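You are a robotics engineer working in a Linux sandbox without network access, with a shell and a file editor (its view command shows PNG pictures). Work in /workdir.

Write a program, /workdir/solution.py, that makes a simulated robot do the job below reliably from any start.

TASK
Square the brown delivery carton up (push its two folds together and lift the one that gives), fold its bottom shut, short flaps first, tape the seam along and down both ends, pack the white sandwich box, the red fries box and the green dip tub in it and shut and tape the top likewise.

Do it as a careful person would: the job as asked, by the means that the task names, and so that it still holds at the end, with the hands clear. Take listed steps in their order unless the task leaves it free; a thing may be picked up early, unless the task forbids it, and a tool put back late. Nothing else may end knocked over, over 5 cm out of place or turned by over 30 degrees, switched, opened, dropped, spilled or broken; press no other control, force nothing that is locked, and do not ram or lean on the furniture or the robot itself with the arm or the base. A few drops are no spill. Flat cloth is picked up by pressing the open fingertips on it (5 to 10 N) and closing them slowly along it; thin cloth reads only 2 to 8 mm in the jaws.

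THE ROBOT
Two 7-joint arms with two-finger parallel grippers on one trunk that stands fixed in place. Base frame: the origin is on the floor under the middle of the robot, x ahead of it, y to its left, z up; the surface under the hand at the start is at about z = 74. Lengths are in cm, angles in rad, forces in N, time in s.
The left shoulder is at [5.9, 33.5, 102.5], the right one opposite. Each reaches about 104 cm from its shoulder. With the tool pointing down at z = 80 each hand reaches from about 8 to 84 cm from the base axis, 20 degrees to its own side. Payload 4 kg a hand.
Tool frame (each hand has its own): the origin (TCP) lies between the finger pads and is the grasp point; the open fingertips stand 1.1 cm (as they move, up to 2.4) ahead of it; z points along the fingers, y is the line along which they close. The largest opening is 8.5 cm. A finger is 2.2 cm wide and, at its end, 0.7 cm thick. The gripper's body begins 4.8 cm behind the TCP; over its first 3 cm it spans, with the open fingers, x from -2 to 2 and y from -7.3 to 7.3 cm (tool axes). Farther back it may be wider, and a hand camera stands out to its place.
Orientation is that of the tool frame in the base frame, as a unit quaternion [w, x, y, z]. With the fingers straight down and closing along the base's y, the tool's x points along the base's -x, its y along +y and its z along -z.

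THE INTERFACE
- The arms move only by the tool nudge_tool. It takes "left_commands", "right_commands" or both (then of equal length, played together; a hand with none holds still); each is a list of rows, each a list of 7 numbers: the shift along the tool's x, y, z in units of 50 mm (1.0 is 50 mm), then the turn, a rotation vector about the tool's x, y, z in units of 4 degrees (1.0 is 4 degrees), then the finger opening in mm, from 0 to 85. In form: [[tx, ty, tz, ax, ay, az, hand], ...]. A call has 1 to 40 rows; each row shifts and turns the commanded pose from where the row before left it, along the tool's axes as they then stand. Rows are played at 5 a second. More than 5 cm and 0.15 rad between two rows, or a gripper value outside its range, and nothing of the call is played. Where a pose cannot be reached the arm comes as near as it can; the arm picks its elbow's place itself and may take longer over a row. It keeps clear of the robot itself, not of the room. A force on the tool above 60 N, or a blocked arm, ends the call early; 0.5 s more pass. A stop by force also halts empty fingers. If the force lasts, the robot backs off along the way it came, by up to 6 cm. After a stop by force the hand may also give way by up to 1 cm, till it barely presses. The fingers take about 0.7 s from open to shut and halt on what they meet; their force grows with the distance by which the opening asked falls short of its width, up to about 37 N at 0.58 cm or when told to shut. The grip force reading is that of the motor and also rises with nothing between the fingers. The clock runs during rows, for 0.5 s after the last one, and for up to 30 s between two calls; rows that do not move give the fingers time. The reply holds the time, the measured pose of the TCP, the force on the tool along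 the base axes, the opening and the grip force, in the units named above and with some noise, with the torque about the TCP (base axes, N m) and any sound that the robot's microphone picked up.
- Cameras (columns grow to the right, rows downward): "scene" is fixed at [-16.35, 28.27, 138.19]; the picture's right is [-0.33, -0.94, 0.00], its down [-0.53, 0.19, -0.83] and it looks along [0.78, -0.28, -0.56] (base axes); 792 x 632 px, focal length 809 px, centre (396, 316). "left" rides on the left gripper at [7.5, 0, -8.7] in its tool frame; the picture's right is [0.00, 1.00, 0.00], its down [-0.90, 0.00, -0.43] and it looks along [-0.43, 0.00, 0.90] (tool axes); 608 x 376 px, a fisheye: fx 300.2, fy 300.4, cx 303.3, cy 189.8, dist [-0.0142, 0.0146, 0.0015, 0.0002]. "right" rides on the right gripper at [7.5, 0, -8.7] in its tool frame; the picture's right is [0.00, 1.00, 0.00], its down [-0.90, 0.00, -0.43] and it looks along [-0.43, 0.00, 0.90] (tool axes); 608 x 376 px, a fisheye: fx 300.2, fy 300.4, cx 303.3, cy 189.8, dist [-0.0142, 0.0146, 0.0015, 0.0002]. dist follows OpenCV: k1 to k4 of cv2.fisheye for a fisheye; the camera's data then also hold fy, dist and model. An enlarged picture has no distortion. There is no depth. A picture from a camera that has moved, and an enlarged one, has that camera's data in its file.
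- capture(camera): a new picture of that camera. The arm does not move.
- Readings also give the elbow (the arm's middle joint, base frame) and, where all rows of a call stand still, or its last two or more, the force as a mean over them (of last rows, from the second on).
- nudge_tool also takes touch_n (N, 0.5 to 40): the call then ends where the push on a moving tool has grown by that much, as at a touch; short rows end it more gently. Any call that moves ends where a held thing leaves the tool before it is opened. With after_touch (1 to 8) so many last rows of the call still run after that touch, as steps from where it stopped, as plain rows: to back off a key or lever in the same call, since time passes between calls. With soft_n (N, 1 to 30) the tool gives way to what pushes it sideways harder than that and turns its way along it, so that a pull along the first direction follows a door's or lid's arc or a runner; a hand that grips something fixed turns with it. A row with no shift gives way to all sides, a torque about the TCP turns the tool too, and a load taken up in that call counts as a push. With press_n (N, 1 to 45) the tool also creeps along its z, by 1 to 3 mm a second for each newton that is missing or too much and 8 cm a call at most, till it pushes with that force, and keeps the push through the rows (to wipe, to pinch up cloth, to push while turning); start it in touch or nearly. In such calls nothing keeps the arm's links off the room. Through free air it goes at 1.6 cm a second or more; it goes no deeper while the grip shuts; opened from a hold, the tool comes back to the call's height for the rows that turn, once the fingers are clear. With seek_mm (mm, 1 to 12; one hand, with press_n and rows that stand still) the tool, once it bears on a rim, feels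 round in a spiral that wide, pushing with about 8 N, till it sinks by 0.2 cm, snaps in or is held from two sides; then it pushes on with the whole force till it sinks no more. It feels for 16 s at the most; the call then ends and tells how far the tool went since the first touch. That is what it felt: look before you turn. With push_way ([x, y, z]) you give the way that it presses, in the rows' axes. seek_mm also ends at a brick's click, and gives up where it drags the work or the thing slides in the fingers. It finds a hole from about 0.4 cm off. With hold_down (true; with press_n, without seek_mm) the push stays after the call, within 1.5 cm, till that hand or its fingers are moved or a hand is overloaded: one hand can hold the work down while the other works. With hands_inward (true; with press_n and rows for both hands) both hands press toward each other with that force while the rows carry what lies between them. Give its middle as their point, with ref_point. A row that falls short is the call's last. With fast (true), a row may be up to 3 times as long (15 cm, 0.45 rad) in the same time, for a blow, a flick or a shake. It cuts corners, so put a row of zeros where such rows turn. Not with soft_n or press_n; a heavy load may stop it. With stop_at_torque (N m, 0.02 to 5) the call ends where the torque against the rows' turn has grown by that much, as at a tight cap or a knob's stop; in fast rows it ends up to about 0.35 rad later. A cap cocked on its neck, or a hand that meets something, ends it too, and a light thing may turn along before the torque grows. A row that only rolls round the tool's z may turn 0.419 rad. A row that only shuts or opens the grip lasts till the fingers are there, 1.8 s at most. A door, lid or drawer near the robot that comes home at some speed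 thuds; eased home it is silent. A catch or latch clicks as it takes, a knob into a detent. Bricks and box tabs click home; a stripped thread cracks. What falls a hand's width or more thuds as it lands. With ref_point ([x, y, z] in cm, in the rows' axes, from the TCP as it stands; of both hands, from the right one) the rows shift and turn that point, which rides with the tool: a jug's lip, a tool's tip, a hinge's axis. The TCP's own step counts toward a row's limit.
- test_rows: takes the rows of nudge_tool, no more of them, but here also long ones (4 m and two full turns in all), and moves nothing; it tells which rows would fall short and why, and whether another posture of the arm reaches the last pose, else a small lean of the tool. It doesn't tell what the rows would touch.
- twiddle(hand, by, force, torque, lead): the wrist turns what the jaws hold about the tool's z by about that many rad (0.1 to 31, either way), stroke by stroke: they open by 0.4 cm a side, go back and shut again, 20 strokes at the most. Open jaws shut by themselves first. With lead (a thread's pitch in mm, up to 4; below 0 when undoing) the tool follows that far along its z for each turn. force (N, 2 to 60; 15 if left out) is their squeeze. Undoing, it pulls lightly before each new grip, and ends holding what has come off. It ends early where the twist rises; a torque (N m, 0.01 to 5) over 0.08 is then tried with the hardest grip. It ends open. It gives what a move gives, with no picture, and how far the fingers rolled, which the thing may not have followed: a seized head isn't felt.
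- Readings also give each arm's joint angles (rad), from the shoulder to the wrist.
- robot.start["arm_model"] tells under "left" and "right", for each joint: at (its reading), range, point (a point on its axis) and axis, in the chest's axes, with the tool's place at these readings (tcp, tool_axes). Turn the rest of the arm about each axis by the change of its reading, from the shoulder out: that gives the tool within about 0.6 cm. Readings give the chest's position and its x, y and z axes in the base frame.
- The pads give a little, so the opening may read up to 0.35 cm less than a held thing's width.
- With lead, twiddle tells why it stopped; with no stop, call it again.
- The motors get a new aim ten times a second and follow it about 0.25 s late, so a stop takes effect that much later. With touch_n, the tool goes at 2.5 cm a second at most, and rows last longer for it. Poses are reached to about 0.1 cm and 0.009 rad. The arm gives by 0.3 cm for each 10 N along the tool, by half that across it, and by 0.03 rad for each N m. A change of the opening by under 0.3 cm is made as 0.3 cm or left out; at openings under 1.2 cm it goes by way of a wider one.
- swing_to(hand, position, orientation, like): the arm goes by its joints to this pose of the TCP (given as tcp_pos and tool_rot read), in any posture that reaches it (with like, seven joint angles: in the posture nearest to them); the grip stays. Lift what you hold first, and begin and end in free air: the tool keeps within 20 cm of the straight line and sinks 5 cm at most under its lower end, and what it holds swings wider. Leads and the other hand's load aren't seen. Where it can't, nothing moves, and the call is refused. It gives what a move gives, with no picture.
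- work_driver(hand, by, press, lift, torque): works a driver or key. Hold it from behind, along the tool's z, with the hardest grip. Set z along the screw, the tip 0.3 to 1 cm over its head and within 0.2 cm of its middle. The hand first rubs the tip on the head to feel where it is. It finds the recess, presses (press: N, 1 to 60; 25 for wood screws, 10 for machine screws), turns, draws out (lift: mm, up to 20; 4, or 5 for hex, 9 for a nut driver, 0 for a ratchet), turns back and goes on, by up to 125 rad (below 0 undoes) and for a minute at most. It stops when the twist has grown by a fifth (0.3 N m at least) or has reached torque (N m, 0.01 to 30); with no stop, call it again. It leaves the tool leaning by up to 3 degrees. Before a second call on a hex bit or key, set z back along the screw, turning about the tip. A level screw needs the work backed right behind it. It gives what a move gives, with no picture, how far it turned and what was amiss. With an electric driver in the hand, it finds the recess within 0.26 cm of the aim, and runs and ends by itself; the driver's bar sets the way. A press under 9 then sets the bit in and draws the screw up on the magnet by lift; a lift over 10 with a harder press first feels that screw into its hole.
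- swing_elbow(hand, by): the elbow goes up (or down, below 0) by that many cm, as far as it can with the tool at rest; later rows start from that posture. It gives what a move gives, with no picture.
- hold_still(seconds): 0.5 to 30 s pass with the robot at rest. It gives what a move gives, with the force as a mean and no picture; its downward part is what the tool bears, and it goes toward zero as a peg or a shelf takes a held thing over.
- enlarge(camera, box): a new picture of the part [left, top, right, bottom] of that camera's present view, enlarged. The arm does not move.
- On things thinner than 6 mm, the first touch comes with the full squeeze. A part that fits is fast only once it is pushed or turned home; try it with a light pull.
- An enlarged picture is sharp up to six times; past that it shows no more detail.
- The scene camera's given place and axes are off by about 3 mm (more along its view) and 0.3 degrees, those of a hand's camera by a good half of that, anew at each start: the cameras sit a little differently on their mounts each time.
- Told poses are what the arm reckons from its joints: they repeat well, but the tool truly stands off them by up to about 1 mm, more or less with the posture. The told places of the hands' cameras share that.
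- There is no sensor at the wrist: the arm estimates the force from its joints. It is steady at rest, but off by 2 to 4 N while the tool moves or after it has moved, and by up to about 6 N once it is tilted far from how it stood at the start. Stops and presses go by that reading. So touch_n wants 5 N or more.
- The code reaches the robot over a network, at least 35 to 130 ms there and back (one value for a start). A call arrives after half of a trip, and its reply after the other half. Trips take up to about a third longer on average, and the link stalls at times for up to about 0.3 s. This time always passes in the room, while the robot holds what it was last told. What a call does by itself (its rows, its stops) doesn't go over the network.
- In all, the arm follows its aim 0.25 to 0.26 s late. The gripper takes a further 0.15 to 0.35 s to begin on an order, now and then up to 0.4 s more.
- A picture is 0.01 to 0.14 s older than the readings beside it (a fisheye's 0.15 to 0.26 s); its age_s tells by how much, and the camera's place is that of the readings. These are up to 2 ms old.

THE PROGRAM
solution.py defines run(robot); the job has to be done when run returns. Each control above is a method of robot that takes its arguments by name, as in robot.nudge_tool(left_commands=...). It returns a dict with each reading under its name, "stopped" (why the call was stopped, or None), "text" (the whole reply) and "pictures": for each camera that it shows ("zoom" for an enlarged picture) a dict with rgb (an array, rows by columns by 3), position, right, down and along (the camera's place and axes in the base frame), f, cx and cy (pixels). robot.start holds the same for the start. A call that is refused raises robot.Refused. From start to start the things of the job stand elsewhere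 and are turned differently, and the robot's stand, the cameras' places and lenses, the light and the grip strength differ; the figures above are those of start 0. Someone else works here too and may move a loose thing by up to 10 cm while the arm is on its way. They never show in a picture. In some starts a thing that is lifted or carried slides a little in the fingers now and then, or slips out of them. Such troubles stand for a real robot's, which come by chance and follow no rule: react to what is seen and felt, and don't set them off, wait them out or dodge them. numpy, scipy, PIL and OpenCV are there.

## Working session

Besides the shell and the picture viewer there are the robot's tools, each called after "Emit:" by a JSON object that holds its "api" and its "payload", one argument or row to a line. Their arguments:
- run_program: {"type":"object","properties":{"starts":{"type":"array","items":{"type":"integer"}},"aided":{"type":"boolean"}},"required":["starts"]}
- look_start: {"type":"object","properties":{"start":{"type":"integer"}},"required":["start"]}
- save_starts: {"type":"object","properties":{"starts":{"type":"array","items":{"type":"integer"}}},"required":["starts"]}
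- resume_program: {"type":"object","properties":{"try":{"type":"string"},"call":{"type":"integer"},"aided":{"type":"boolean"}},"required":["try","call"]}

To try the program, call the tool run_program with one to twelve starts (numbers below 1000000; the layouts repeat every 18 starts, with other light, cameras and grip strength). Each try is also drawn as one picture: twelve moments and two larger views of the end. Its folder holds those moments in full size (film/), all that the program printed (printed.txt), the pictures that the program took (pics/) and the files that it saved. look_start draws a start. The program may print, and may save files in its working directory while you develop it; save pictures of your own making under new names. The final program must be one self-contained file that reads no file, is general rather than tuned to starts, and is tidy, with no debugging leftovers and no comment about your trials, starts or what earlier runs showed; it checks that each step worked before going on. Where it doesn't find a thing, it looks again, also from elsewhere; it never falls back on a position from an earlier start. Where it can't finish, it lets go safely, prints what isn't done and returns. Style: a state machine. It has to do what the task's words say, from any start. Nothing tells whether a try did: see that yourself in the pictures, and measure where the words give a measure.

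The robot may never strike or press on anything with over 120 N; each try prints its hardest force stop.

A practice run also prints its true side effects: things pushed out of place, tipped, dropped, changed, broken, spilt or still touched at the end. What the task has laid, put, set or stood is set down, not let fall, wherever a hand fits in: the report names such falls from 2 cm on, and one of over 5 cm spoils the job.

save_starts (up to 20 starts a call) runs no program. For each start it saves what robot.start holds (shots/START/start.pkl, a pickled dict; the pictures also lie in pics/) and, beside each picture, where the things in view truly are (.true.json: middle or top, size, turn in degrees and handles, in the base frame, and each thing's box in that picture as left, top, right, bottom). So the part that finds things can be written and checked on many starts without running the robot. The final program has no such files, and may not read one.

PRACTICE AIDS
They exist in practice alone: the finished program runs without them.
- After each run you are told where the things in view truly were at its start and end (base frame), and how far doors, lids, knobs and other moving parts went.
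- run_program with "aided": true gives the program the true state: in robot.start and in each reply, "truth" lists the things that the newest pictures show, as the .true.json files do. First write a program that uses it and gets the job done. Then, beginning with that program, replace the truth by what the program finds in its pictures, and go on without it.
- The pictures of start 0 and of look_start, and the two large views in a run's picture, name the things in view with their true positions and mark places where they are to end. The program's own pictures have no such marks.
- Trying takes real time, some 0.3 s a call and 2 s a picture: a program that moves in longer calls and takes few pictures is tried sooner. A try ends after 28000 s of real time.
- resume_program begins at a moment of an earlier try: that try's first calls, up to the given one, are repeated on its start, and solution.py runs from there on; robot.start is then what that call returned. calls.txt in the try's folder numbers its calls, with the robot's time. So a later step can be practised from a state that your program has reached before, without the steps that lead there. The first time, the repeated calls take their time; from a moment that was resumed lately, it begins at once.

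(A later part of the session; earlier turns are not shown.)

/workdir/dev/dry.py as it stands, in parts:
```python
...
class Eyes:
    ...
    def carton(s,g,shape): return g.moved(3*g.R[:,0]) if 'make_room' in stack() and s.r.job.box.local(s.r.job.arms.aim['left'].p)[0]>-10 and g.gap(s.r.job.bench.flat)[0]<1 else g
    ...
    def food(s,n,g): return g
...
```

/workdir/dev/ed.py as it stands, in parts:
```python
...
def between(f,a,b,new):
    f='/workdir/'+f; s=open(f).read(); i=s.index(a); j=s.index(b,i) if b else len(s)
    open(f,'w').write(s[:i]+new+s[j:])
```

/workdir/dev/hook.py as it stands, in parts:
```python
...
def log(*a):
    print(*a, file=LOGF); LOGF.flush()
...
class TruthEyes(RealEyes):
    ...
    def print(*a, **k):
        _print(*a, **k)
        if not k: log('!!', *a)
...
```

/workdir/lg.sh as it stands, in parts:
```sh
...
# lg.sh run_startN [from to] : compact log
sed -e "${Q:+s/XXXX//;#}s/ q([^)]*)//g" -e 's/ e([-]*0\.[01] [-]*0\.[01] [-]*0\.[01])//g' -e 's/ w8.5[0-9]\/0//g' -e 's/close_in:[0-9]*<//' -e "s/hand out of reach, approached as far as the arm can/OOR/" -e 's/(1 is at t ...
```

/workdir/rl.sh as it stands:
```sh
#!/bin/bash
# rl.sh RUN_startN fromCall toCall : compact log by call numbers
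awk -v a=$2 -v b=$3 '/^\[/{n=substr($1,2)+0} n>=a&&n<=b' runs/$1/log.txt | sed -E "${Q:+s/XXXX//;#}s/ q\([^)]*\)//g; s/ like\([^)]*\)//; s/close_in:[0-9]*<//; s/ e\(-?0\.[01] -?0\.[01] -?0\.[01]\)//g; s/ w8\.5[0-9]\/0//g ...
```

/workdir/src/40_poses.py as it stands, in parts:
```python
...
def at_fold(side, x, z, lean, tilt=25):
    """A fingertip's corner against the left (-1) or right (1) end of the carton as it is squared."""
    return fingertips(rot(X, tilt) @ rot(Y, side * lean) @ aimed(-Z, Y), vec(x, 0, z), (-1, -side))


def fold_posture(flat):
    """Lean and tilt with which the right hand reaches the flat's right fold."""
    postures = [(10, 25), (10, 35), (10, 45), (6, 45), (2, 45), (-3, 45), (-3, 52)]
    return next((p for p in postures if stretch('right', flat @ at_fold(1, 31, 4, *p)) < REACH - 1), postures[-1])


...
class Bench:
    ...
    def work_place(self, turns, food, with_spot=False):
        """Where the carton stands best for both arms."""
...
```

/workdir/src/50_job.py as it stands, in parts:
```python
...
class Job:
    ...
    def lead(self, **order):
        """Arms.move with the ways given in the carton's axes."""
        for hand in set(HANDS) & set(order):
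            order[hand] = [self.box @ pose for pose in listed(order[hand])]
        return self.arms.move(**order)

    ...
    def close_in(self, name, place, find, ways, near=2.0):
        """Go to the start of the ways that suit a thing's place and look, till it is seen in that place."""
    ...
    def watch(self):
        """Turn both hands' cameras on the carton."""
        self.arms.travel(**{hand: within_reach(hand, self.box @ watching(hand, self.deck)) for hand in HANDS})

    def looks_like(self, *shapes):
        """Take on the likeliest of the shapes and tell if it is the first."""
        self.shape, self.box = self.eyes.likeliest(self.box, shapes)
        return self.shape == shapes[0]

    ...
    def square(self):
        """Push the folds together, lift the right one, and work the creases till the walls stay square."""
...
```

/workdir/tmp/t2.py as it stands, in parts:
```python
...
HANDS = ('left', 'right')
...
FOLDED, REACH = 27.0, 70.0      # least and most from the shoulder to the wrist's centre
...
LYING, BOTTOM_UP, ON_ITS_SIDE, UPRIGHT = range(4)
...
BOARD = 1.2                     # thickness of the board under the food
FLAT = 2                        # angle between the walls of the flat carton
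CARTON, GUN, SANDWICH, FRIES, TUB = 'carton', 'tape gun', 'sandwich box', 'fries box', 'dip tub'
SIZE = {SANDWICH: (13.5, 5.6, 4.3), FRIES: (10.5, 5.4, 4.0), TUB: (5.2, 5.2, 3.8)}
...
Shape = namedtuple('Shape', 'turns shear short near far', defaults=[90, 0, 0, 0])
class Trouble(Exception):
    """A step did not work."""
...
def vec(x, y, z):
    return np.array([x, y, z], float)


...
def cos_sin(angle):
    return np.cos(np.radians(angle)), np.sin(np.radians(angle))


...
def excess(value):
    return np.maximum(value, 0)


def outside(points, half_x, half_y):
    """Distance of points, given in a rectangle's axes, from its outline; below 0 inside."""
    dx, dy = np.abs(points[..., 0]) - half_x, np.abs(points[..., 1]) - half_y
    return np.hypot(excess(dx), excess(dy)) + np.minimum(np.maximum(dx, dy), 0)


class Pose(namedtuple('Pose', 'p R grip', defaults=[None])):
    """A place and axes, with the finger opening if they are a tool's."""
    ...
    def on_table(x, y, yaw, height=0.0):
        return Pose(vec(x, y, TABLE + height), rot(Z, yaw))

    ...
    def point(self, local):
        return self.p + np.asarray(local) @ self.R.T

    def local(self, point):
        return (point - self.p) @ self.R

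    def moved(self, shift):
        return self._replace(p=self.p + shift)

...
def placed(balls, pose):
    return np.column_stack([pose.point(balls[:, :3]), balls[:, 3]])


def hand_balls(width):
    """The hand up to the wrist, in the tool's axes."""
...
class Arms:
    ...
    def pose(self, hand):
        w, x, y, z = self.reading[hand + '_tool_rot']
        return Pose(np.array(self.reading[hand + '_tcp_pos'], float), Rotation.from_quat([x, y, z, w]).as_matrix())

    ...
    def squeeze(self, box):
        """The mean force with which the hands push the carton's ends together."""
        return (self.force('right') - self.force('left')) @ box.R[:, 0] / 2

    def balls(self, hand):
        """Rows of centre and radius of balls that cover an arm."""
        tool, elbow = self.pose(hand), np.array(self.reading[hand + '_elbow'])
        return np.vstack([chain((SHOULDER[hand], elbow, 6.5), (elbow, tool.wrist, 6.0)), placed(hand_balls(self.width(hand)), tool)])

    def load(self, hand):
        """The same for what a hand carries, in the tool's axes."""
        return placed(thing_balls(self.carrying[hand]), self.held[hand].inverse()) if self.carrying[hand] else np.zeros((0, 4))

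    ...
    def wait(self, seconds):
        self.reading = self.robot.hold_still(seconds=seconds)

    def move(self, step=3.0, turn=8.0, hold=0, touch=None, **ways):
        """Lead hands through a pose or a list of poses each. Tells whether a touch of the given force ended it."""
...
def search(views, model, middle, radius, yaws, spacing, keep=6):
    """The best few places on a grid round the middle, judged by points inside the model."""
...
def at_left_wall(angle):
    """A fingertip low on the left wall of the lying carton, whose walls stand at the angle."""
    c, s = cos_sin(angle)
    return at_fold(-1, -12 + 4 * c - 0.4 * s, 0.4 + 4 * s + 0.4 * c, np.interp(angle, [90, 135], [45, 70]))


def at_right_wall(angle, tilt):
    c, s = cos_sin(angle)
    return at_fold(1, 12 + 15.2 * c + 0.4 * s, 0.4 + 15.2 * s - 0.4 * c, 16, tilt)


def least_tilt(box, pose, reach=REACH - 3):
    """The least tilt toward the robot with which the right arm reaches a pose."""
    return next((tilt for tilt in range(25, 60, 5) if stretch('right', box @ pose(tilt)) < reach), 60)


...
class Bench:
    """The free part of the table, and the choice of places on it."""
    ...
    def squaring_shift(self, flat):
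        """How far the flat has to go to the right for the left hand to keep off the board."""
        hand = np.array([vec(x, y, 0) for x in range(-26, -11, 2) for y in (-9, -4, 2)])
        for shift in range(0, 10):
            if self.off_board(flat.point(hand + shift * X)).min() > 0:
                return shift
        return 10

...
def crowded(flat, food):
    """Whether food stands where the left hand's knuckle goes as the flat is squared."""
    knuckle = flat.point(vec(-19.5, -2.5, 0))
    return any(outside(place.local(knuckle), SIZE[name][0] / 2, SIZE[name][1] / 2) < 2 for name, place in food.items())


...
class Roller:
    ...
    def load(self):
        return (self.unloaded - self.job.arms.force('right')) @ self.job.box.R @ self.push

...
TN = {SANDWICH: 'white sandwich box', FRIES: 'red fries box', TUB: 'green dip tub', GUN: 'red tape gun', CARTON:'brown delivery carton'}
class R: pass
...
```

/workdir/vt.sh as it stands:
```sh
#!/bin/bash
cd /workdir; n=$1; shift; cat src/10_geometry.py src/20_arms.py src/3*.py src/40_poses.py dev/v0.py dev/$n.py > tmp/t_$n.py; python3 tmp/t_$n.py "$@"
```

```bash
cd /workdir
for s in 0 2 4 5 8 11 17 1 7 9 12 14; do echo "== $s"; grep "^DROP\|^LIES\|>> overturn" runs/032_start$s/log.txt | uniq | sed 's/fresh True//; s/^LIES//' | awk '{k=$0; sub(/turn.*/,"",k)} k!=p{print} {p=k}' | cut -c1-130; done
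```

```text
== 0
DROP 8 hub(77.0 -39.6 97.5) local(30.6 0.0 23.5) edge 7
 (87.3 -41.9 76.9) yaw 144.0 tilt 0 z [74.0, 79.8] local(37.0 8.4 2.9) edge 12 far 82 off 150 fresh False turn -105
 (87.3 -42.0 76.9) yaw 144.0 tilt 0 z [74.0, 79.8] local(37.1 8.4 2.9) edge 12 far 82 off 150  turn -105
 (87.3 -42.1 76.9) yaw 143.0 tilt 0 z [74.0, 79.8] local(37.2 8.4 2.9) edge 12 far 82 off 149  turn -105
 (87.3 -42.3 76.9) yaw 142.0 tilt 0 z [74.0, 79.8] local(37.4 8.3 2.9) edge 12 far 82 off 148  turn -105
 (84.1 -46.2 76.9) yaw 32.0 tilt 0 z [74.0, 79.8] local(39.6 3.7 2.9) edge 7 far 79 off 41  turn 0
DROP 8 hub(77.0 -39.5 97.6) local(30.5 0.1 23.6) edge 7
 (88.3 -52.2 78.9) yaw 120.0 tilt 90 z [67.6, 90.3] local(46.8 5.0 4.9) edge 6 far 84 off 133  turn -90
 (88.1 -52.0 78.9) yaw 120.0 tilt 90 z [67.6, 90.3] local(46.5 4.9 4.9) edge 6 far 84 off 133  turn -90
 (87.8 -51.9 78.9) yaw 119.0 tilt 90 z [67.6, 90.3] local(46.3 4.7 4.9) edge 6 far 84 off 132  turn -90
 (87.6 -51.8 78.9) yaw 118.0 tilt 90 z [67.6, 90.3] local(46.1 4.5 4.9) edge 6 far 84 off 131  turn -90
== 2
DROP 9 hub(79.5 -35.7 94.2) local(29.6 0.1 20.2) edge 6
 (80.6 -36.5 98.1) yaw 119.0 tilt 90 z [81.7, 114.4] local(30.8 0.7 24.1) edge 7 far 75 off 121 fresh False turn 0
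== 4
DROP 7 hub(75.5 -45.1 88.0) local(29.3 1.3 14.0) edge 7
 (76.3 -37.0 82.7) yaw 87.0 tilt 90 z [67.1, 98.3] local(22.3 5.4 8.7) edge 14 far 70 off 90  turn 0
 (76.6 -47.6 79.5) yaw 66.0 tilt 73 z [68.0, 90.9] local(32.1 1.2 5.5) edge 6 far 72 off 77 fresh False turn 0
== 5
DROP 8 hub(75.0 -46.6 97.6) local(30.6 0.1 23.6) edge 5
 (75.0 -46.2 101.5) yaw 119.0 tilt 89 z [85.2, 117.8] local(30.2 0.3 27.5) edge 6 far 70 off 129 fresh False turn 0
DROP 7 hub(74.8 -46.8 88.0) local(30.7 -0.2 14.0) edge 5
 (75.2 -38.6 82.7) yaw 102.0 tilt 90 z [67.1, 98.3] local(23.4 3.7 8.7) edge 11 far 69 off 106  turn 0
 (77.1 -51.3 78.1) yaw 86.0 tilt 90 z [64.3, 91.9] local(35.7 0.1 4.1) edge 4 far 73 off 100  turn 0
 (76.8 -51.3 78.1) yaw 84.0 tilt 90 z [64.3, 91.9] local(35.6 -0.2 4.1) edge 3 far 73 off 98  turn 0
 (76.2 -51.4 78.1) yaw 80.0 tilt 90 z [64.3, 91.9] local(35.4 -0.8 4.1) edge 3 far 73 off 94  turn 0
== 8
DROP 10 hub(73.3 -42.2 108.4) local(25.9 0.0 34.4) edge 7
 (85.7 -54.9 78.9) yaw 145.0 tilt 90 z [67.6, 90.3] local(42.7 5.6 4.9) edge 7 far 83 off 160  turn -120
 (85.7 -54.8 78.9) yaw 146.0 tilt 90 z [67.6, 90.3] local(42.6 5.6 4.9) edge 7 far 83 off 161  turn -120
 (85.6 -54.7 78.9) yaw 146.0 tilt 90 z [67.6, 90.3] local(42.5 5.6 4.9) edge 7 far 82 off 161  turn -120
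 (85.5 -54.6 78.9) yaw 147.0 tilt 90 z [67.6, 90.3] local(42.4 5.5 4.9) edge 7 far 82 off 162  turn -120
== 11
DROP 6 hub(76.0 -41.0 85.3) local(29.6 -1.1 11.3) edge 5
 (77.3 -37.2 82.7) yaw 92.0 tilt 90 z [67.1, 98.3] local(26.8 1.7 8.7) edge 9 far 71 off 95  turn 0
 (78.2 -48.8 78.1) yaw 95.0 tilt 90 z [64.3, 91.9] local(37.6 -2.5 4.1) edge 1 far 74 off 107  turn -45
== 17
 (97.4 -38.9 76.9) yaw 53.0 tilt 0 z [74.0, 79.8] local(35.9 20.1 2.9) edge 24 far 92 off 56 fresh False turn 0
DROP 10 hub(74.9 -38.5 108.6) local(26.0 -0.1 34.6) edge 8
 (74.9 -37.3 112.4) yaw 87.0 tilt 90 z [96.9, 127.8] local(24.9 0.4 38.4) edge 9 far 69 off 90 fresh False turn 0
== 1
DROP 7 hub(68.9 -50.4 88.0) local(31.1 -4.7 14.0) edge 24
 (69.8 -42.5 82.7) yaw 91.0 tilt 90 z [67.1, 98.3] local(24.2 -0.8 8.7) edge 25 far 65 off 99  turn 0
 (71.0 -53.9 78.9) yaw 89.0 tilt 90 z [67.6, 90.3] local(35.1 -4.1 4.9) edge 26 far 68 off 106  turn 0
 (71.0 -53.9 78.9) yaw 90.0 tilt 90 z [67.6, 90.3] local(35.1 -4.1 4.9) edge 26 far 68 off 107  turn 0
== 7
DROP 8 hub(73.1 -48.4 97.6) local(30.9 -0.0 23.6) edge 29
 (74.1 -47.5 100.9) yaw 79.0 tilt 97 z [84.5, 117.3] local(30.5 1.2 26.9) edge 30 far 70 off 91 fresh False turn -120
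 (79.8 -66.5 76.7) yaw 152.0 tilt 176 z [72.7, 80.8] local(50.2 -0.9 2.7) edge 35 far 81 off 176  turn -120
 (79.8 -66.6 76.7) yaw 152.0 tilt 176 z [72.7, 80.8] local(50.3 -1.0 2.7) edge 35 far 81 off 176  turn -120
== 9
DROP 10 hub(71.3 -43.7 108.3) local(25.9 0.2 34.3) edge 26
 (69.4 -39.8 82.7) yaw 132.0 tilt 90 z [67.1, 98.3] local(21.6 -0.0 8.7) edge 25 far 64 off 138  turn -60
 (76.7 -47.9 78.9) yaw 132.0 tilt 90 z [67.6, 90.3] local(31.9 3.5 4.9) edge 32 far 72 off 143 fresh False turn -45
 (69.4 -42.7 78.9) yaw 117.0 tilt 90 z [67.6, 90.3] local(24.3 -1.2 4.9) edge 25 far 64 off 125  turn -45
 (66.2 -42.7 78.9) yaw 81.0 tilt 90 z [67.6, 90.3] local(23.0 -4.1 4.9) edge 21 far 61 off 90  turn 0
 (66.2 -42.6 78.9) yaw 81.0 tilt 90 z [67.6, 90.3] local(22.9 -4.1 4.9) edge 21 far 61 off 90  turn 0
== 12
DROP 8 hub(66.5 -54.8 97.5) local(30.7 0.0 23.5) edge 27
 (66.5 -54.4 101.2) yaw 106.0 tilt 91 z [85.0, 117.5] local(30.3 0.2 27.2) edge 27 far 64 off 125 fresh False turn -45
 (82.9 -48.7 76.9) yaw 122.0 tilt 0 z [74.0, 79.8] local(30.6 17.5 2.9) edge 43 far 78 off 133  turn -90
 (72.8 -49.7 76.9) yaw 43.0 tilt 0 z [74.0, 79.8] local(28.1 7.7 2.9) edge 33 far 69 off 57  turn 0
DROP 10 hub(64.9 -50.3 108.4) local(25.9 0.1 34.4) edge 25
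 (75.0 -53.3 76.9) yaw 106.0 tilt 0 z [74.0, 79.8] local(32.2 8.5 2.9) edge 35 far 72 off 122  turn -60
 (69.7 -53.4 76.9) yaw 49.0 tilt 0 z [74.0, 79.8] local(30.5 3.5 2.9) edge 30 far 67 off 66  turn 0
DROP 8 hub(66.4 -54.8 97.6) local(30.7 -0.1 23.6) edge 27
 (75.9 -70.0 78.9) yaw 106.0 tilt 90 z [67.6, 90.3] local(48.2 3.7 4.9) edge 36 far 79 off 134  turn -75
 (75.7 -69.6 78.9) yaw 106.0 tilt 90 z [67.6, 90.3] local(47.8 3.6 4.9) edge 36 far 79 off 133  turn -75
 (75.6 -69.4 78.9) yaw 106.0 tilt 90 z [67.6, 90.3] local(47.6 3.6 4.9) edge 36 far 78 off 133  turn -75
 (75.5 -69.2 78.9) yaw 105.0 tilt 90 z [67.6, 90.3] local(47.3 3.6 4.9) edge 36 far 78 off 132  turn -75
== 14
DROP 4 hub(63.6 -51.4 81.0) local(30.0 -9.9 7.0) edge 19
 (74.4 -57.3 76.9) yaw 108.0 tilt 0 z [74.0, 79.8] local(39.6 -2.3 2.9) edge 30 far 73 off 127 fresh False turn -60
 (70.5 -57.6 76.9) yaw 46.0 tilt 0 z [74.0, 79.8] local(38.4 -6.0 2.9) edge 26 far 69 off 66  turn 0
DROP 8 hub(73.0 -48.1 97.6) local(30.6 0.0 23.6) edge 28
 (87.2 -63.4 78.9) yaw 127.0 tilt 90 z [67.6, 90.3] local(50.2 7.1 4.9) edge 42 far 87 off 147  turn -105
 (86.9 -63.2 78.9) yaw 127.0 tilt 90 z [67.6, 90.3] local(49.9 6.9 4.9) edge 42 far 86 off 147  turn -105
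 (86.6 -63.0 78.9) yaw 127.0 tilt 90 z [67.6, 90.3] local(49.6 6.7 4.9) edge 42 far 86 off 147  turn -105
 (86.5 -63.0 78.9) yaw 127.0 tilt 90 z [67.6, 90.3] local(49.6 6.7 4.9) edge 42 far 86 off 147  turn -105
```

```bash
cd /workdir && W=230 ./rl.sh 032_start0 1 24; echo; grep -n "do not get down" -B4 runs/032_start17/log.txt | head -8 | cut -c1-330
```

```text
[4] 13s find_carton:157 |r p(31.5 0.2 13.3) e(25.0 13.0 -14.7) F(-1 0 0)  d(0.0 0.0) 0 t0
[5] 17s find_carton:157 swing_to |l p(-0.0 -0.1 32.4) e(35.0 -4.1 1.2) F(-1 -4 0)
[6] 21s find_carton:157 swing_to |l p(-14.5 0.0 12.8) e(-14.4 0.1 -19.6) F(-2 -2 -0)
[7] 24s find_carton:157 |l p(-14.5 0.1 12.8) F(-2 -2 -0)
   see carton  (59.7 -4.5) -61 err(0.0 -0.2) 0.3 (0.99 0.89 173255.60) 0.7s
[11] 27s square:226 |l p(-14.5 0.1 2.7) e(-0.0 -0.0 -10.1) F(-2 -1 2) |r p(31.4 -0.0 3.3) e(-0.0 -0.2 -10.0) F(-1 -1 0)
[12] 29s square:228 |l p(-13.1 0.1 2.8) e(1.4 0.0 -0.0) F(-4 -2 2) |r p(29.7 0.0 3.3) e(-1.7 -0.1 0.0) F(1 -0 1)  d(-0.2 0.0) 0 t0
[13] 31s square:232 |l p(-13.5 0.2 2.7) e(-0.5 0.1 -0.1) F(-9 -5 1) |r p(28.8 -0.1 8.7) e(-0.6 -0.2 5.4) F(7 -1 -0)  d(-0.7 0.0) 0 t7
[14] 33s square:232 |l p(-13.4 0.3 2.7) e(-0.4 0.1 -0.1) F(-13 -2 3) |r p(28.4 -0.1 11.5) e(0.4 -0.2 3.0) F(8 -1 2)  d(-0.6 0.1) 0 t12
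[15] 34s square:232 |l p(-12.0 0.2 2.7) e(0.6 0.0 -0.1) F(-4 -0 -0) |r p(27.3 0.0 13.7) e(-0.1 -0.1 2.5) F(2 -1 0)  d(1.2 0.0) 0 t1
[16] 36s square:232 |l p(-11.1 0.2 2.7) e(0.7 0.1 -0.1) F(-3 -1 -1) |r p(26.3 0.1 15.8) e(-0.6 -0.0 2.2) F(2 -1 0)  d(2.2 0.1) 0 t0
[17] 40s square:232 |l p(-8.0 0.3 2.8) e(3.0 0.1 0.1) F(-6 -3 1) |r p(19.3 0.1 19.8) e(-6.7 -0.0 4.1) F(4 0 4)  d(6.1 0.1) 1 t0
[18] 41s square:236 |r p(14.8 0.1 19.0) e(1.5 -0.1 -0.7) F(0 1 -0) STOP stopped in row 6 (right hand): the force on the tool passed its limit at 60 N (the readings are from after the stop); the commanded pose is now the me  d(0.4 
!! square: an arm was stopped: stopped in row 6 (right hand): the force on the tool passed its limit at 60 N (the readings are from after the stop); the commanded pose is now the measured one
[19] 43s back_off:129<recover:77 |l p(-13.7 0.3 2.9) F(-3 -3 2) w0.96/0  d(0.9 0.1) 1 t0
[20] 45s back_off:130<recover:77 |l p(-15.0 -0.6 5.8) e(-1.3 -0.9 2.9) F(-1 -2 -0) w0.99/0
[21] 46s back_off:129<recover:77 |r p(14.9 0.1 18.9) F(-1 1 -1) w0.96/0  d(-0.9 0.0) 1 t0
[22] 48s back_off:130<recover:77 |r p(15.6 -0.9 22.1) e(0.8 -1.0 3.1) F(-0 -1 0) w0.96/0  d(-1.3 -0.5) -1 t8
[23] 50s rise:118<back_off:131 |l p(-15.0 -0.7 28.2) e(-0.0 -0.0 22.4) F(-1 -3 -1) w0.99/0 |r p(15.5 -0.9 28.2) e(0.0 0.1 6.0) F(-0 -1 -0) w0.99/0  d(-4.2 -0.4) -1 t0
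>> square at call 23
   see likeliest  (0, 30, 0, 0, 0)  2.7s

36->> fetch_gun at call 41
37-[42] 101s close_in:137<fetch_gun:368 |r p(39.7 15.1 10.1) e(20.0 15.4 -9.0) F(-2 2 -1) w7.72/0 q(-0.2 1.3 0.1 0.6 -0.8 0.7 -2.1) => lw=90 d(0.0 0.0) 0 t90
38-   see gun  (98.9 -35.3) 53 err(0.2 0.0) -1.0 (0.94 0.91 25768.00) 0.7s
39-[46] 105s lower:377<take_handle:381 |r p(40.5 16.0 5.7) e(0.8 0.9 -4.3) F(-3 1 -0) w7.72/0 q(-0.2 1.3 0.1 0.6 -0.8 0.6 -2.2) STOP stopped in row 12 (right hand): the force on the tool changed by as much as was asked; the commanded pose now lies on the row's line, as far along as 
40:!! fetch_gun: the fingers do not get down beside the tape gun
```

```bash
cd /workdir && grep "^\[1[2-8]\]" runs/032_start0/log.txt | sed -E 's/ q\([^)]*\)//g' | cut -c1-420; echo; grep "square:2[23]" runs/029_start0/log.txt | head -9| sed -E 's/ q\([^)]*\)//g' | cut -c1-200; grep -c "force on the tool passed" runs/0[23]*/log.txt | grep -v ":0"; ls runs/032_start0/film | head -20; sed -n 18,22p runs/032_start0/calls.txt | cut -c1-200
```

```text
[12] 29s square:228 |l p(-13.1 0.1 2.8) e(1.4 0.0 -0.0) F(-4 -2 2) |r p(29.7 0.0 3.3) e(-1.7 -0.1 0.0) F(1 -0 1) => lw=2 d(-0.2 0.0) 0 t0
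[13] 31s square:232 |l p(-13.5 0.2 2.7) e(-0.5 0.1 -0.1) F(-9 -5 1) |r p(28.8 -0.1 8.7) e(-0.6 -0.2 5.4) F(7 -1 -0) => lw=2 d(-0.7 0.0) 0 t7
[14] 33s square:232 |l p(-13.4 0.3 2.7) e(-0.4 0.1 -0.1) F(-13 -2 3) |r p(28.4 -0.1 11.5) e(0.4 -0.2 3.0) F(8 -1 2) => lw=2 d(-0.6 0.1) 0 t12
[15] 34s square:232 |l p(-12.0 0.2 2.7) e(0.6 0.0 -0.1) F(-4 -0 -0) |r p(27.3 0.0 13.7) e(-0.1 -0.1 2.5) F(2 -1 0) => lw=38 d(1.2 0.0) 0 t1
[16] 36s square:232 |l p(-11.1 0.2 2.7) e(0.7 0.1 -0.1) F(-3 -1 -1) |r p(26.3 0.1 15.8) e(-0.6 -0.0 2.2) F(2 -1 0) => lw=49 d(2.2 0.1) 0 t0
[17] 40s square:232 |l p(-8.0 0.3 2.8) e(3.0 0.1 0.1) F(-6 -3 1) |r p(19.3 0.1 19.8) e(-6.7 -0.0 4.1) F(4 0 4) => lw=90 d(6.1 0.1) 1 t0
[18] 41s square:236 |r p(14.8 0.1 19.0) e(1.5 -0.1 -0.7) F(0 1 -0) STOP stopped in row 6 (right hand): the force on the tool passed its limit at 60 N (the readings are from after the stop); the commanded pose is now the me => lw=87 d(0.4 0.0) 1 t0

[11] 30s square:226 |l p(-14.4 0.0 2.7) e(-0.2 -0.5 -10.1) F(-1 -1 1) |r p(31.4 0.0 3.3) e(-0.3 -0.4 -10.0) F(-1 0 1) => lw=2 d(0.1 0.2) -0 t0
[12] 32s square:228 |l p(-13.1 0.1 2.8) e(1.4 -0.0 -0.0) F(-4 -1 2) |r p(29.7 0.1 3.3) e(-1.7 0.0 0.0) F(1 -1 -1) => lw=2 d(-0.2 0.2) -0 t0
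[13] 34s square:232 |l p(-13.5 0.1 2.7) e(-0.5 0.0 -0.1) F(-10 -2 1) |r p(28.9 -0.0 8.8) e(-0.6 -0.1 5.4) F(7 -2 0) => lw=2 d(-0.6 0.1) -0 t8
[14] 36s square:232 |l p(-13.5 0.2 2.7) e(-0.4 0.0 -0.1) F(-14 -3 3) |r p(28.3 -0.1 11.5) e(0.4 -0.2 3.0) F(9 -1 1) => lw=5 d(-0.7 0.2) -0 t10
[15] 37s square:232 |l p(-12.3 0.2 2.7) e(0.4 0.0 -0.1) F(-6 -2 -0) |r p(27.0 0.1 13.7) e(-0.3 -0.1 2.5) F(3 0 -0) => lw=39 d(0.9 0.2) -0 t0
[16] 39s square:232 |l p(-11.5 0.2 2.7) e(0.5 0.0 -0.0) F(-5 -2 -2) |r p(25.9 0.1 15.9) e(-0.8 0.0 2.2) F(2 -1 0) => lw=49 d(1.8 0.1) -0 t1
[17] 42s square:232 |l p(-9.0 0.3 2.9) e(2.4 0.1 0.1) F(-8 -4 1) |r p(18.5 0.1 19.7) e(-7.2 0.0 4.0) F(4 0 2) => lw=90 d(5.1 0.1) -0 t0
[18] 44s square:236 |r p(14.8 0.1 18.9) e(1.5 0.0 -0.7) F(1 -4 16) => lw=87 d(0.4 0.2) -0 t0
[19] 50s square:238 |l p(-17.5 0.6 4.9) e(-3.9 0.3 2.1) F(-1 -8 26) |r p(3.7 0.3 14.4) e(-11.0 0.1 -3.5) F(9 -1 8) => lw=135 d(0.3 0.3) 1 t5
runs/028_start16/log.txt:2
runs/032_start0/log.txt:2
00_0s.png
01_24s.png
02_50s.png
03_69s.png
04_98s.png
05_119s.png
06_152s.png
07_184s.png
08_226s.png
09_270s.png
10_333s.png
11_382s.png
18 41.4 s nudge_tool
19 43.2 s nudge_tool
20 44.6 s nudge_tool
21 46.3 s nudge_tool
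22 47.8 s nudge_tool
```

```bash
cd /workdir && python3 - <<'P'
import glob,re
for f in sorted(glob.glob('runs/029*/log.txt')+glob.glob('runs/032*/log.txt')):
    L=[l for l in open(f) if re.search(r's square:2(32|36|38)',l)]
    i=next(k for k,l in enumerate(L) if 'square:236' in l)
    def g(l): return ' '.join(re.findall(r'\|(\w) p\([^)]*\) e\([^)]*\) (F\([^)]*\))',l) and [a+b for a,b in re.findall(r'\|(\w) p\([^)]*\) e\([^)]*\) (F\([^)]*\))',l)])+' '+' '.join(re.findall(r'lw=\d+|d\([^)]*\)|hardest press[^\']*',l))
    print(f[5:-8].ljust(12),' || '.join(g(l) for l in L[i-1:i+2]))
P
```

```text
029_start0   lF(-8 -4 1) rF(4 0 2) lw=90 d(5.1 0.1) || rF(1 -4 16) lw=87 d(0.4 0.2) || lF(-1 -8 26) rF(9 -1 8) lw=135 d(0.3 0.3)
029_start1   lF(-5 -1 -2) rF(3 -0 3) lw=90 d(0.4 0.2) || rF(1 -3 17) lw=87 d(0.4 0.2) || lF(-9 -1 0) rF(5 1 4) lw=134 d(-0.1 0.6)
029_start10  lF(-5 -1 -2) rF(5 -3 2) lw=90 d(0.4 0.0) || rF(0 -6 16) lw=87 d(0.4 0.0) || lF(-6 -3 3) rF(8 -1 2) lw=135 d(0.1 0.1)
029_start11  lF(-4 -0 -2) rF(5 2 5) lw=90 d(0.3 -0.1) || rF(4 -2 16) lw=86 d(0.3 -0.1) || lF(-2 -4 21) rF(14 1 6) lw=135 d(0.2 0.1)
029_start13  lF(-8 -2 1) rF(7 1 4) lw=91 d(9.2 0.1) || rF(4 -3 14) lw=87 d(0.4 0.2) || lF(-6 -2 5) rF(8 0 4) lw=135 d(0.0 0.0)
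029_start16  lF(-6 -2 1) rF(4 1 0) lw=90 d(6.4 -0.2) || rF(2 -2 13) lw=87 d(0.5 -0.1) || lF(-2 -4 21) rF(9 -1 7) lw=135 d(0.2 -0.1)
029_start17  lF(-9 -2 3) rF(3 5 2) lw=90 d(8.1 0.0) || rF(0 -0 13) lw=87 d(0.4 0.0) || lF(-7 -3 7) rF(5 2 1) lw=135 d(0.0 0.1)
029_start3   lF(-6 1 2) rF(6 -1 4) lw=90 d(7.2 0.0) || rF(2 -4 14) lw=88 d(0.5 0.0) || lF(0 -1 26) rF(9 -1 8) lw=135 d(0.3 0.1)
029_start4   lF(-4 -1 0) rF(4 -0 2) lw=90 d(10.0 -0.0) || rF(2 -3 14) lw=87 d(0.4 -0.0) || lF(0 -4 12) rF(7 1 5) lw=135 d(0.2 0.0)
029_start5   lF(-4 3 -1) rF(4 3 3) lw=90 d(0.3 0.0) || rF(3 -0 13) lw=87 d(0.3 0.1) || lF(-6 4 3) rF(7 2 4) lw=133 d(-0.0 0.0)
029_start6   lF(-5 -2 1) rF(6 1 1) lw=90 d(9.1 0.1) || rF(5 -2 11) lw=87 d(0.4 0.1) || lF(-4 -6 6) rF(10 1 2) lw=135 d(0.2 0.3)
029_start7   lF(-9 -1 0) rF(5 1 3) lw=89 d(6.1 0.3) || rF(2 -2 19) lw=87 d(0.5 0.3) || lF(-5 -2 2) rF(7 -0 4) lw=135 d(0.1 0.5)
032_start0   lF(-6 -3 1) rF(4 0 4) lw=90 d(6.1 0.1) || rF(0 1 -0) lw=87 d(0.4 0.0) || lF(-5 -2 1) rF(1 -1 2) lw=41 d(0.4 0.0)
032_start1   lF(-6 -1 -2) rF(4 0 4) lw=90 d(0.3 0.0) || rF(1 -5 16) lw=87 d(0.4 0.1) || lF(-8 -2 2) rF(5 1 2) lw=135 d(-0.0 0.3)
032_start11  lF(-5 -1 -1) rF(7 1 2) lw=90 d(1.5 -0.1) || rF(3 -3 14) lw=87 d(0.4 -0.1) || lF(-4 -4 17) rF(11 0 6) lw=135 d(0.2 0.2)
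032_start12  lF(-3 -3 -1) rF(2 -4 4) lw=90 d(2.3 -0.0) || rF(1 -9 23) lw=87 d(0.5 -0.0) || lF(-2 -5 15) rF(10 -3 8) lw=135 d(0.1 0.2)
032_start14  lF(-3 -0 -2) rF(4 1 3) lw=90 d(0.5 -0.0) || rF(2 -4 19) lw=88 d(0.5 -0.0) || lF(-6 -0 -0) rF(6 0 2) lw=135 d(0.1 0.4)
032_start17  lF(-8 -3 2) rF(4 6 2) lw=90 d(8.2 -0.1) || rF(1 1 13) lw=88 d(0.5 -0.1) || lF(-7 -4 8) rF(5 2 -0) lw=135 d(-0.0 -0.1)
032_start2   lF(-7 0 0) rF(6 2 2) lw=91 d(1.6 -0.2) || rF(3 -2 13) lw=88 d(0.5 -0.1) || lF(-7 -2 8) rF(6 1 2) lw=135 d(0.1 -0.0)
032_start4   lF(-5 -1 2) rF(3 0 3) lw=91 d(10.3 -0.1) || rF(1 -4 14) lw=87 d(0.5 -0.1) || lF(-2 -3 11) rF(6 -0 5) lw=135 d(0.4 -0.1)
032_start5   lF(-4 3 0) rF(6 3 3) lw=90 d(0.2 0.0) || rF(2 -1 15) lw=87 d(0.3 0.1) || lF(-5 4 3) rF(7 3 3) lw=134 d(-0.1 0.1)
032_start7   lF(-6 -3 -1) rF(5 -1 4) lw=90 d(6.2 0.1) || rF(3 -5 19) lw=87 d(0.5 -0.0) || lF(-6 -1 2) rF(7 0 4) lw=135 d(0.1 0.2)
032_start8   lF(-8 -1 -2) rF(6 2 4) lw=90 d(9.1 -0.1) || rF(-0 -3 17) lw=87 d(0.4 -0.0) || lF(-3 -6 20) rF(12 0 9) lw=135 d(0.2 0.0)
032_start9   lF(-8 4 1) rF(4 0 4) lw=90 d(10.1 0.1) || rF(1 -5 16) lw=88 d(0.5 0.1) || lF(-8 3 2) rF(7 1 5) lw=135 d(0.0 0.4)
```

```bash
cd /workdir && cat > dev/v24.py <<'P'
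E=json.load(open('dev/edges.json'))
def depth(balls,food,board):
    d=[]
    for place,(l,w,h) in [(p,SIZE[n]) for n,p in food.items()]+[(board,(28.6,18.6,BOARD))]:
        q=place.local(balls[:,:3]); d.append((balls[:,3]-np.hypot(excess(outside(q,l/2,w/2)),excess(q[:,2]-h))).max())
    return np.array(d)
for s in range(18):
    l=L[str(s)]; f={n:Pose.on_table(*l[TN[n]]['centre'][:2],l[TN[n]]['yaw'],BOARD*(n!=CARTON)) for n in (CARTON,*SIZE)}
    flat=f.pop(CARTON); b=Bench(flat,None,None,f)
    if crowded(flat,f): flat=flat.moved(3.3*flat.R[:,0])
    sh=b.squaring_shift(flat); B=placed(hand_balls(0),at_left_wall(135))
    d=lambda x:depth(placed(B,flat.moved(x*flat.R[:,0])),f,b.board)
    need=[next((x for x in range(25) if d(x).max()<m),99) for m in (1,.5,0)]
    print(s,'shift',sh,d(sh).round(1),'need',need,'tilt',[least_tilt(flat,lambda t:at_right_wall(80,t).moved(vec(x+1,0,2)),REACH) for x in (sh,need[1],need[2])])
P
./vt.sh v24
```

```text
0 shift 6 [ 3.1 -1.2 -6.5  0.2] need [12, 15, 16] tilt [25, 25, 25]
1 shift 0 [-1.3 -1.2 -5.6 -0.6] need [0, 0, 0] tilt [25, 25, 25]
2 shift 1 [-7.7 -1.9  0.4  0.8] need [1, 2, 2] tilt [25, 25, 25]
3 shift 6 [ 3.3 -0.1 -3.6  0.4] need [13, 16, 17] tilt [35, 60, 60]
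4 shift 10 [-1.9  1.8  0.6  0.7] need [14, 15, 17] tilt [45, 60, 60]
5 shift 0 [-1.2 -0.1 -3.7  0.8] need [0, 2, 6] tilt [35, 45, 60]
6 shift 10 [-3.9  1.1  1.3  0.2] need [11, 13, 15] tilt [35, 45, 50]
7 shift 6 [-11.9  -2.8   0.6   0.5] need [6, 7, 8] tilt [25, 25, 25]
8 shift 9 [ 2.7 -0.7 -5.   1. ] need [16, 17, 18] tilt [25, 45, 45]
9 shift 10 [-2.   0.1 -0.1  1.5] need [11, 12, 12] tilt [25, 25, 25]
10 shift 0 [-2.1  0.1 -2.3 -1.6] need [0, 0, 2] tilt [25, 25, 25]
11 shift 1 [ 2.8 -0.5 -7.7  0.3] need [6, 9, 10] tilt [25, 30, 30]
12 shift 2 [ 2.5 -2.1 -8.7  0.2] need [7, 9, 10] tilt [25, 25, 25]
13 shift 9 [-3.4  1.6  1.3  0.4] need [11, 13, 14] tilt [40, 55, 60]
14 shift 0 [-6.5 -2.9 -4.9 -1.9] need [0, 0, 0] tilt [25, 25, 25]
15 shift 4 [-2.4  1.   0.3  1.2] need [5, 7, 10] tilt [25, 25, 25]
16 shift 7 [ 3.2 -0.2 -3.2  0.6] need [14, 16, 17] tilt [45, 60, 60]
17 shift 8 [-4.3 -2.  -0.1  0.6] need [8, 9, 9] tilt [40, 40, 40]
```

```bash
cd /workdir && python3 - <<'P'
import sys; sys.path.insert(0,'dev')
from ed import *
between('src/40_poses.py','def at_left_wall(angle):','def least_tilt(','''def at_folds(angle, lean, tilt, gap=0.0):
    """Left and right fingertip at the folds of the lying carton, whose walls stand at an angle of up to 90."""
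    c, s = cos_sin(angle)
    push = np.interp(angle, [FLAT, 15, 30, 50, 90], [0.6, 1.2, 0.9, 0.3, 0])
    return (at_fold(-1, -11.8 - gap, np.interp(angle, [FLAT, 40, 90], [0.42, 0.45, 0.9]), np.interp(angle, [FLAT, 15, 40, 90], [12, 14, 16, 32])),
            at_fold(1, 12 + 17 * c - push + 1.3 * gap, 0.32 + 17 * s, np.interp(angle, [15, 90], [lean, 16]), tilt))


def at_walls(angle, tilt):
    """The same for angles from 90 on: the left one is low on its wall, the right one leaves its fold by degrees."""
    c, s = cos_sin(angle)
    up = np.interp(angle, [90, 105, 130], [17, 16.6, 15.2])
    return (at_fold(-1, -12 + 4 * c - 0.4 * s, 0.4 + 4 * s + 0.4 * c, np.interp(angle, [90, 135], [45, 70])),
            at_fold(1, 12 + up * c + 0.4 * s, 0.4 + up * s - 0.4 * c, 16, tilt))


''')
between('src/40_poses.py','    def squaring_shift(self, flat):','    def work_place(','''    def squaring_shift(self, flat, food):
        """How far the flat has to go to the right for the left hand to keep off the board and the food."""
        things = [(self.board, (28.6, 18.6, BOARD)), *((place, SIZE[name]) for name, place in food.items())]
        balls = placed(hand_balls(0), at_walls(135, 0)[0])
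        for shift in range(17):
            points = [(place.local(flat.point(balls[:, :3] + shift * X)), size) for place, size in things]
            gaps = [np.hypot(excess(outside(p, length / 2, width / 2)), excess(p[:, 2] - height)) for p, (length, width, height) in points]
            if np.all(gaps > balls[:, 3] - 0.8):
                break
        return shift

''')
between('src/50_job.py','    def square(self):','        self.watch()\n        if not self.looks_like(*(Shape(LYING, shear) for shear in (90, 60','''    def square(self):
        """Push the folds together, lift the right one, and work the creases till the walls stay square."""
        arms = self.arms
        self.looks_like(*(Shape(LYING, shear) for shear in (FLAT, 15, 30, 45, 60, 75, 90)))
        start = self.shape.shear
        if crowded(self.box, self.food):
            return self.make_room

        def hands(flat, angles, gap=0.0, height=0.0):
            """Both ways through angles of the walls, with the carton sliding away from the food meanwhile."""
            shift, (lean, tilt) = self.bench.squaring_shift(flat, self.food), fold_posture(flat)
            wall_tilt = least_tilt(flat, lambda tilt: at_walls(95, tilt)[1].moved(vec(shift, 0, 2)), REACH)
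            ways = {'left': [], 'right': []}
            for angle in angles:
                tips = at_walls(angle, wall_tilt) if angle > 90 else at_folds(angle, lean, np.interp(angle, [30, 90], [tilt, wall_tilt]), gap)
                for hand, tip in zip(HANDS, tips):
                    ways[hand].append(flat @ tip.moved(vec(np.interp(angle, [max(start, 25), 120], [0, shift]), 0, height)))
            return ways

        def ahead(flat):
            hovers, ways = hands(flat, [start], 1.5, 10), hands(flat, [start, 90, 135])
            return {hand: hovers[hand] + ways[hand] for hand in HANDS}

        flat = self.box = self.close_in(CARTON, self.box, lambda guess: self.eyes.carton(guess, self.shape), ahead)
        arms.move(step=2, hold=1, **hands(flat, [start], 1.5))
        arms.move(step=0.3, **hands(flat, [start]))
        for angles in ((15, 20), (25, 30), (35, 40), (45, 50), range(55, 91, 5), range(91, 136, 4)):
            if angles[-1] > start:
                arms.move(step=0.7, **hands(flat, [angle for angle in angles if angle > start]))
                if arms.squeeze(flat) > 32:
                    raise Trouble('the folds do not give')
                self.box = flat.moved((flat.local(arms.aim['left'].p)[0] + 14) * flat.R[:, 0])
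        arms.wait(10)
        self.lead(step=1, right=[pose.moved(0 * X) for pose in ()])
''')
P
echo
```

```text
(no output)
```

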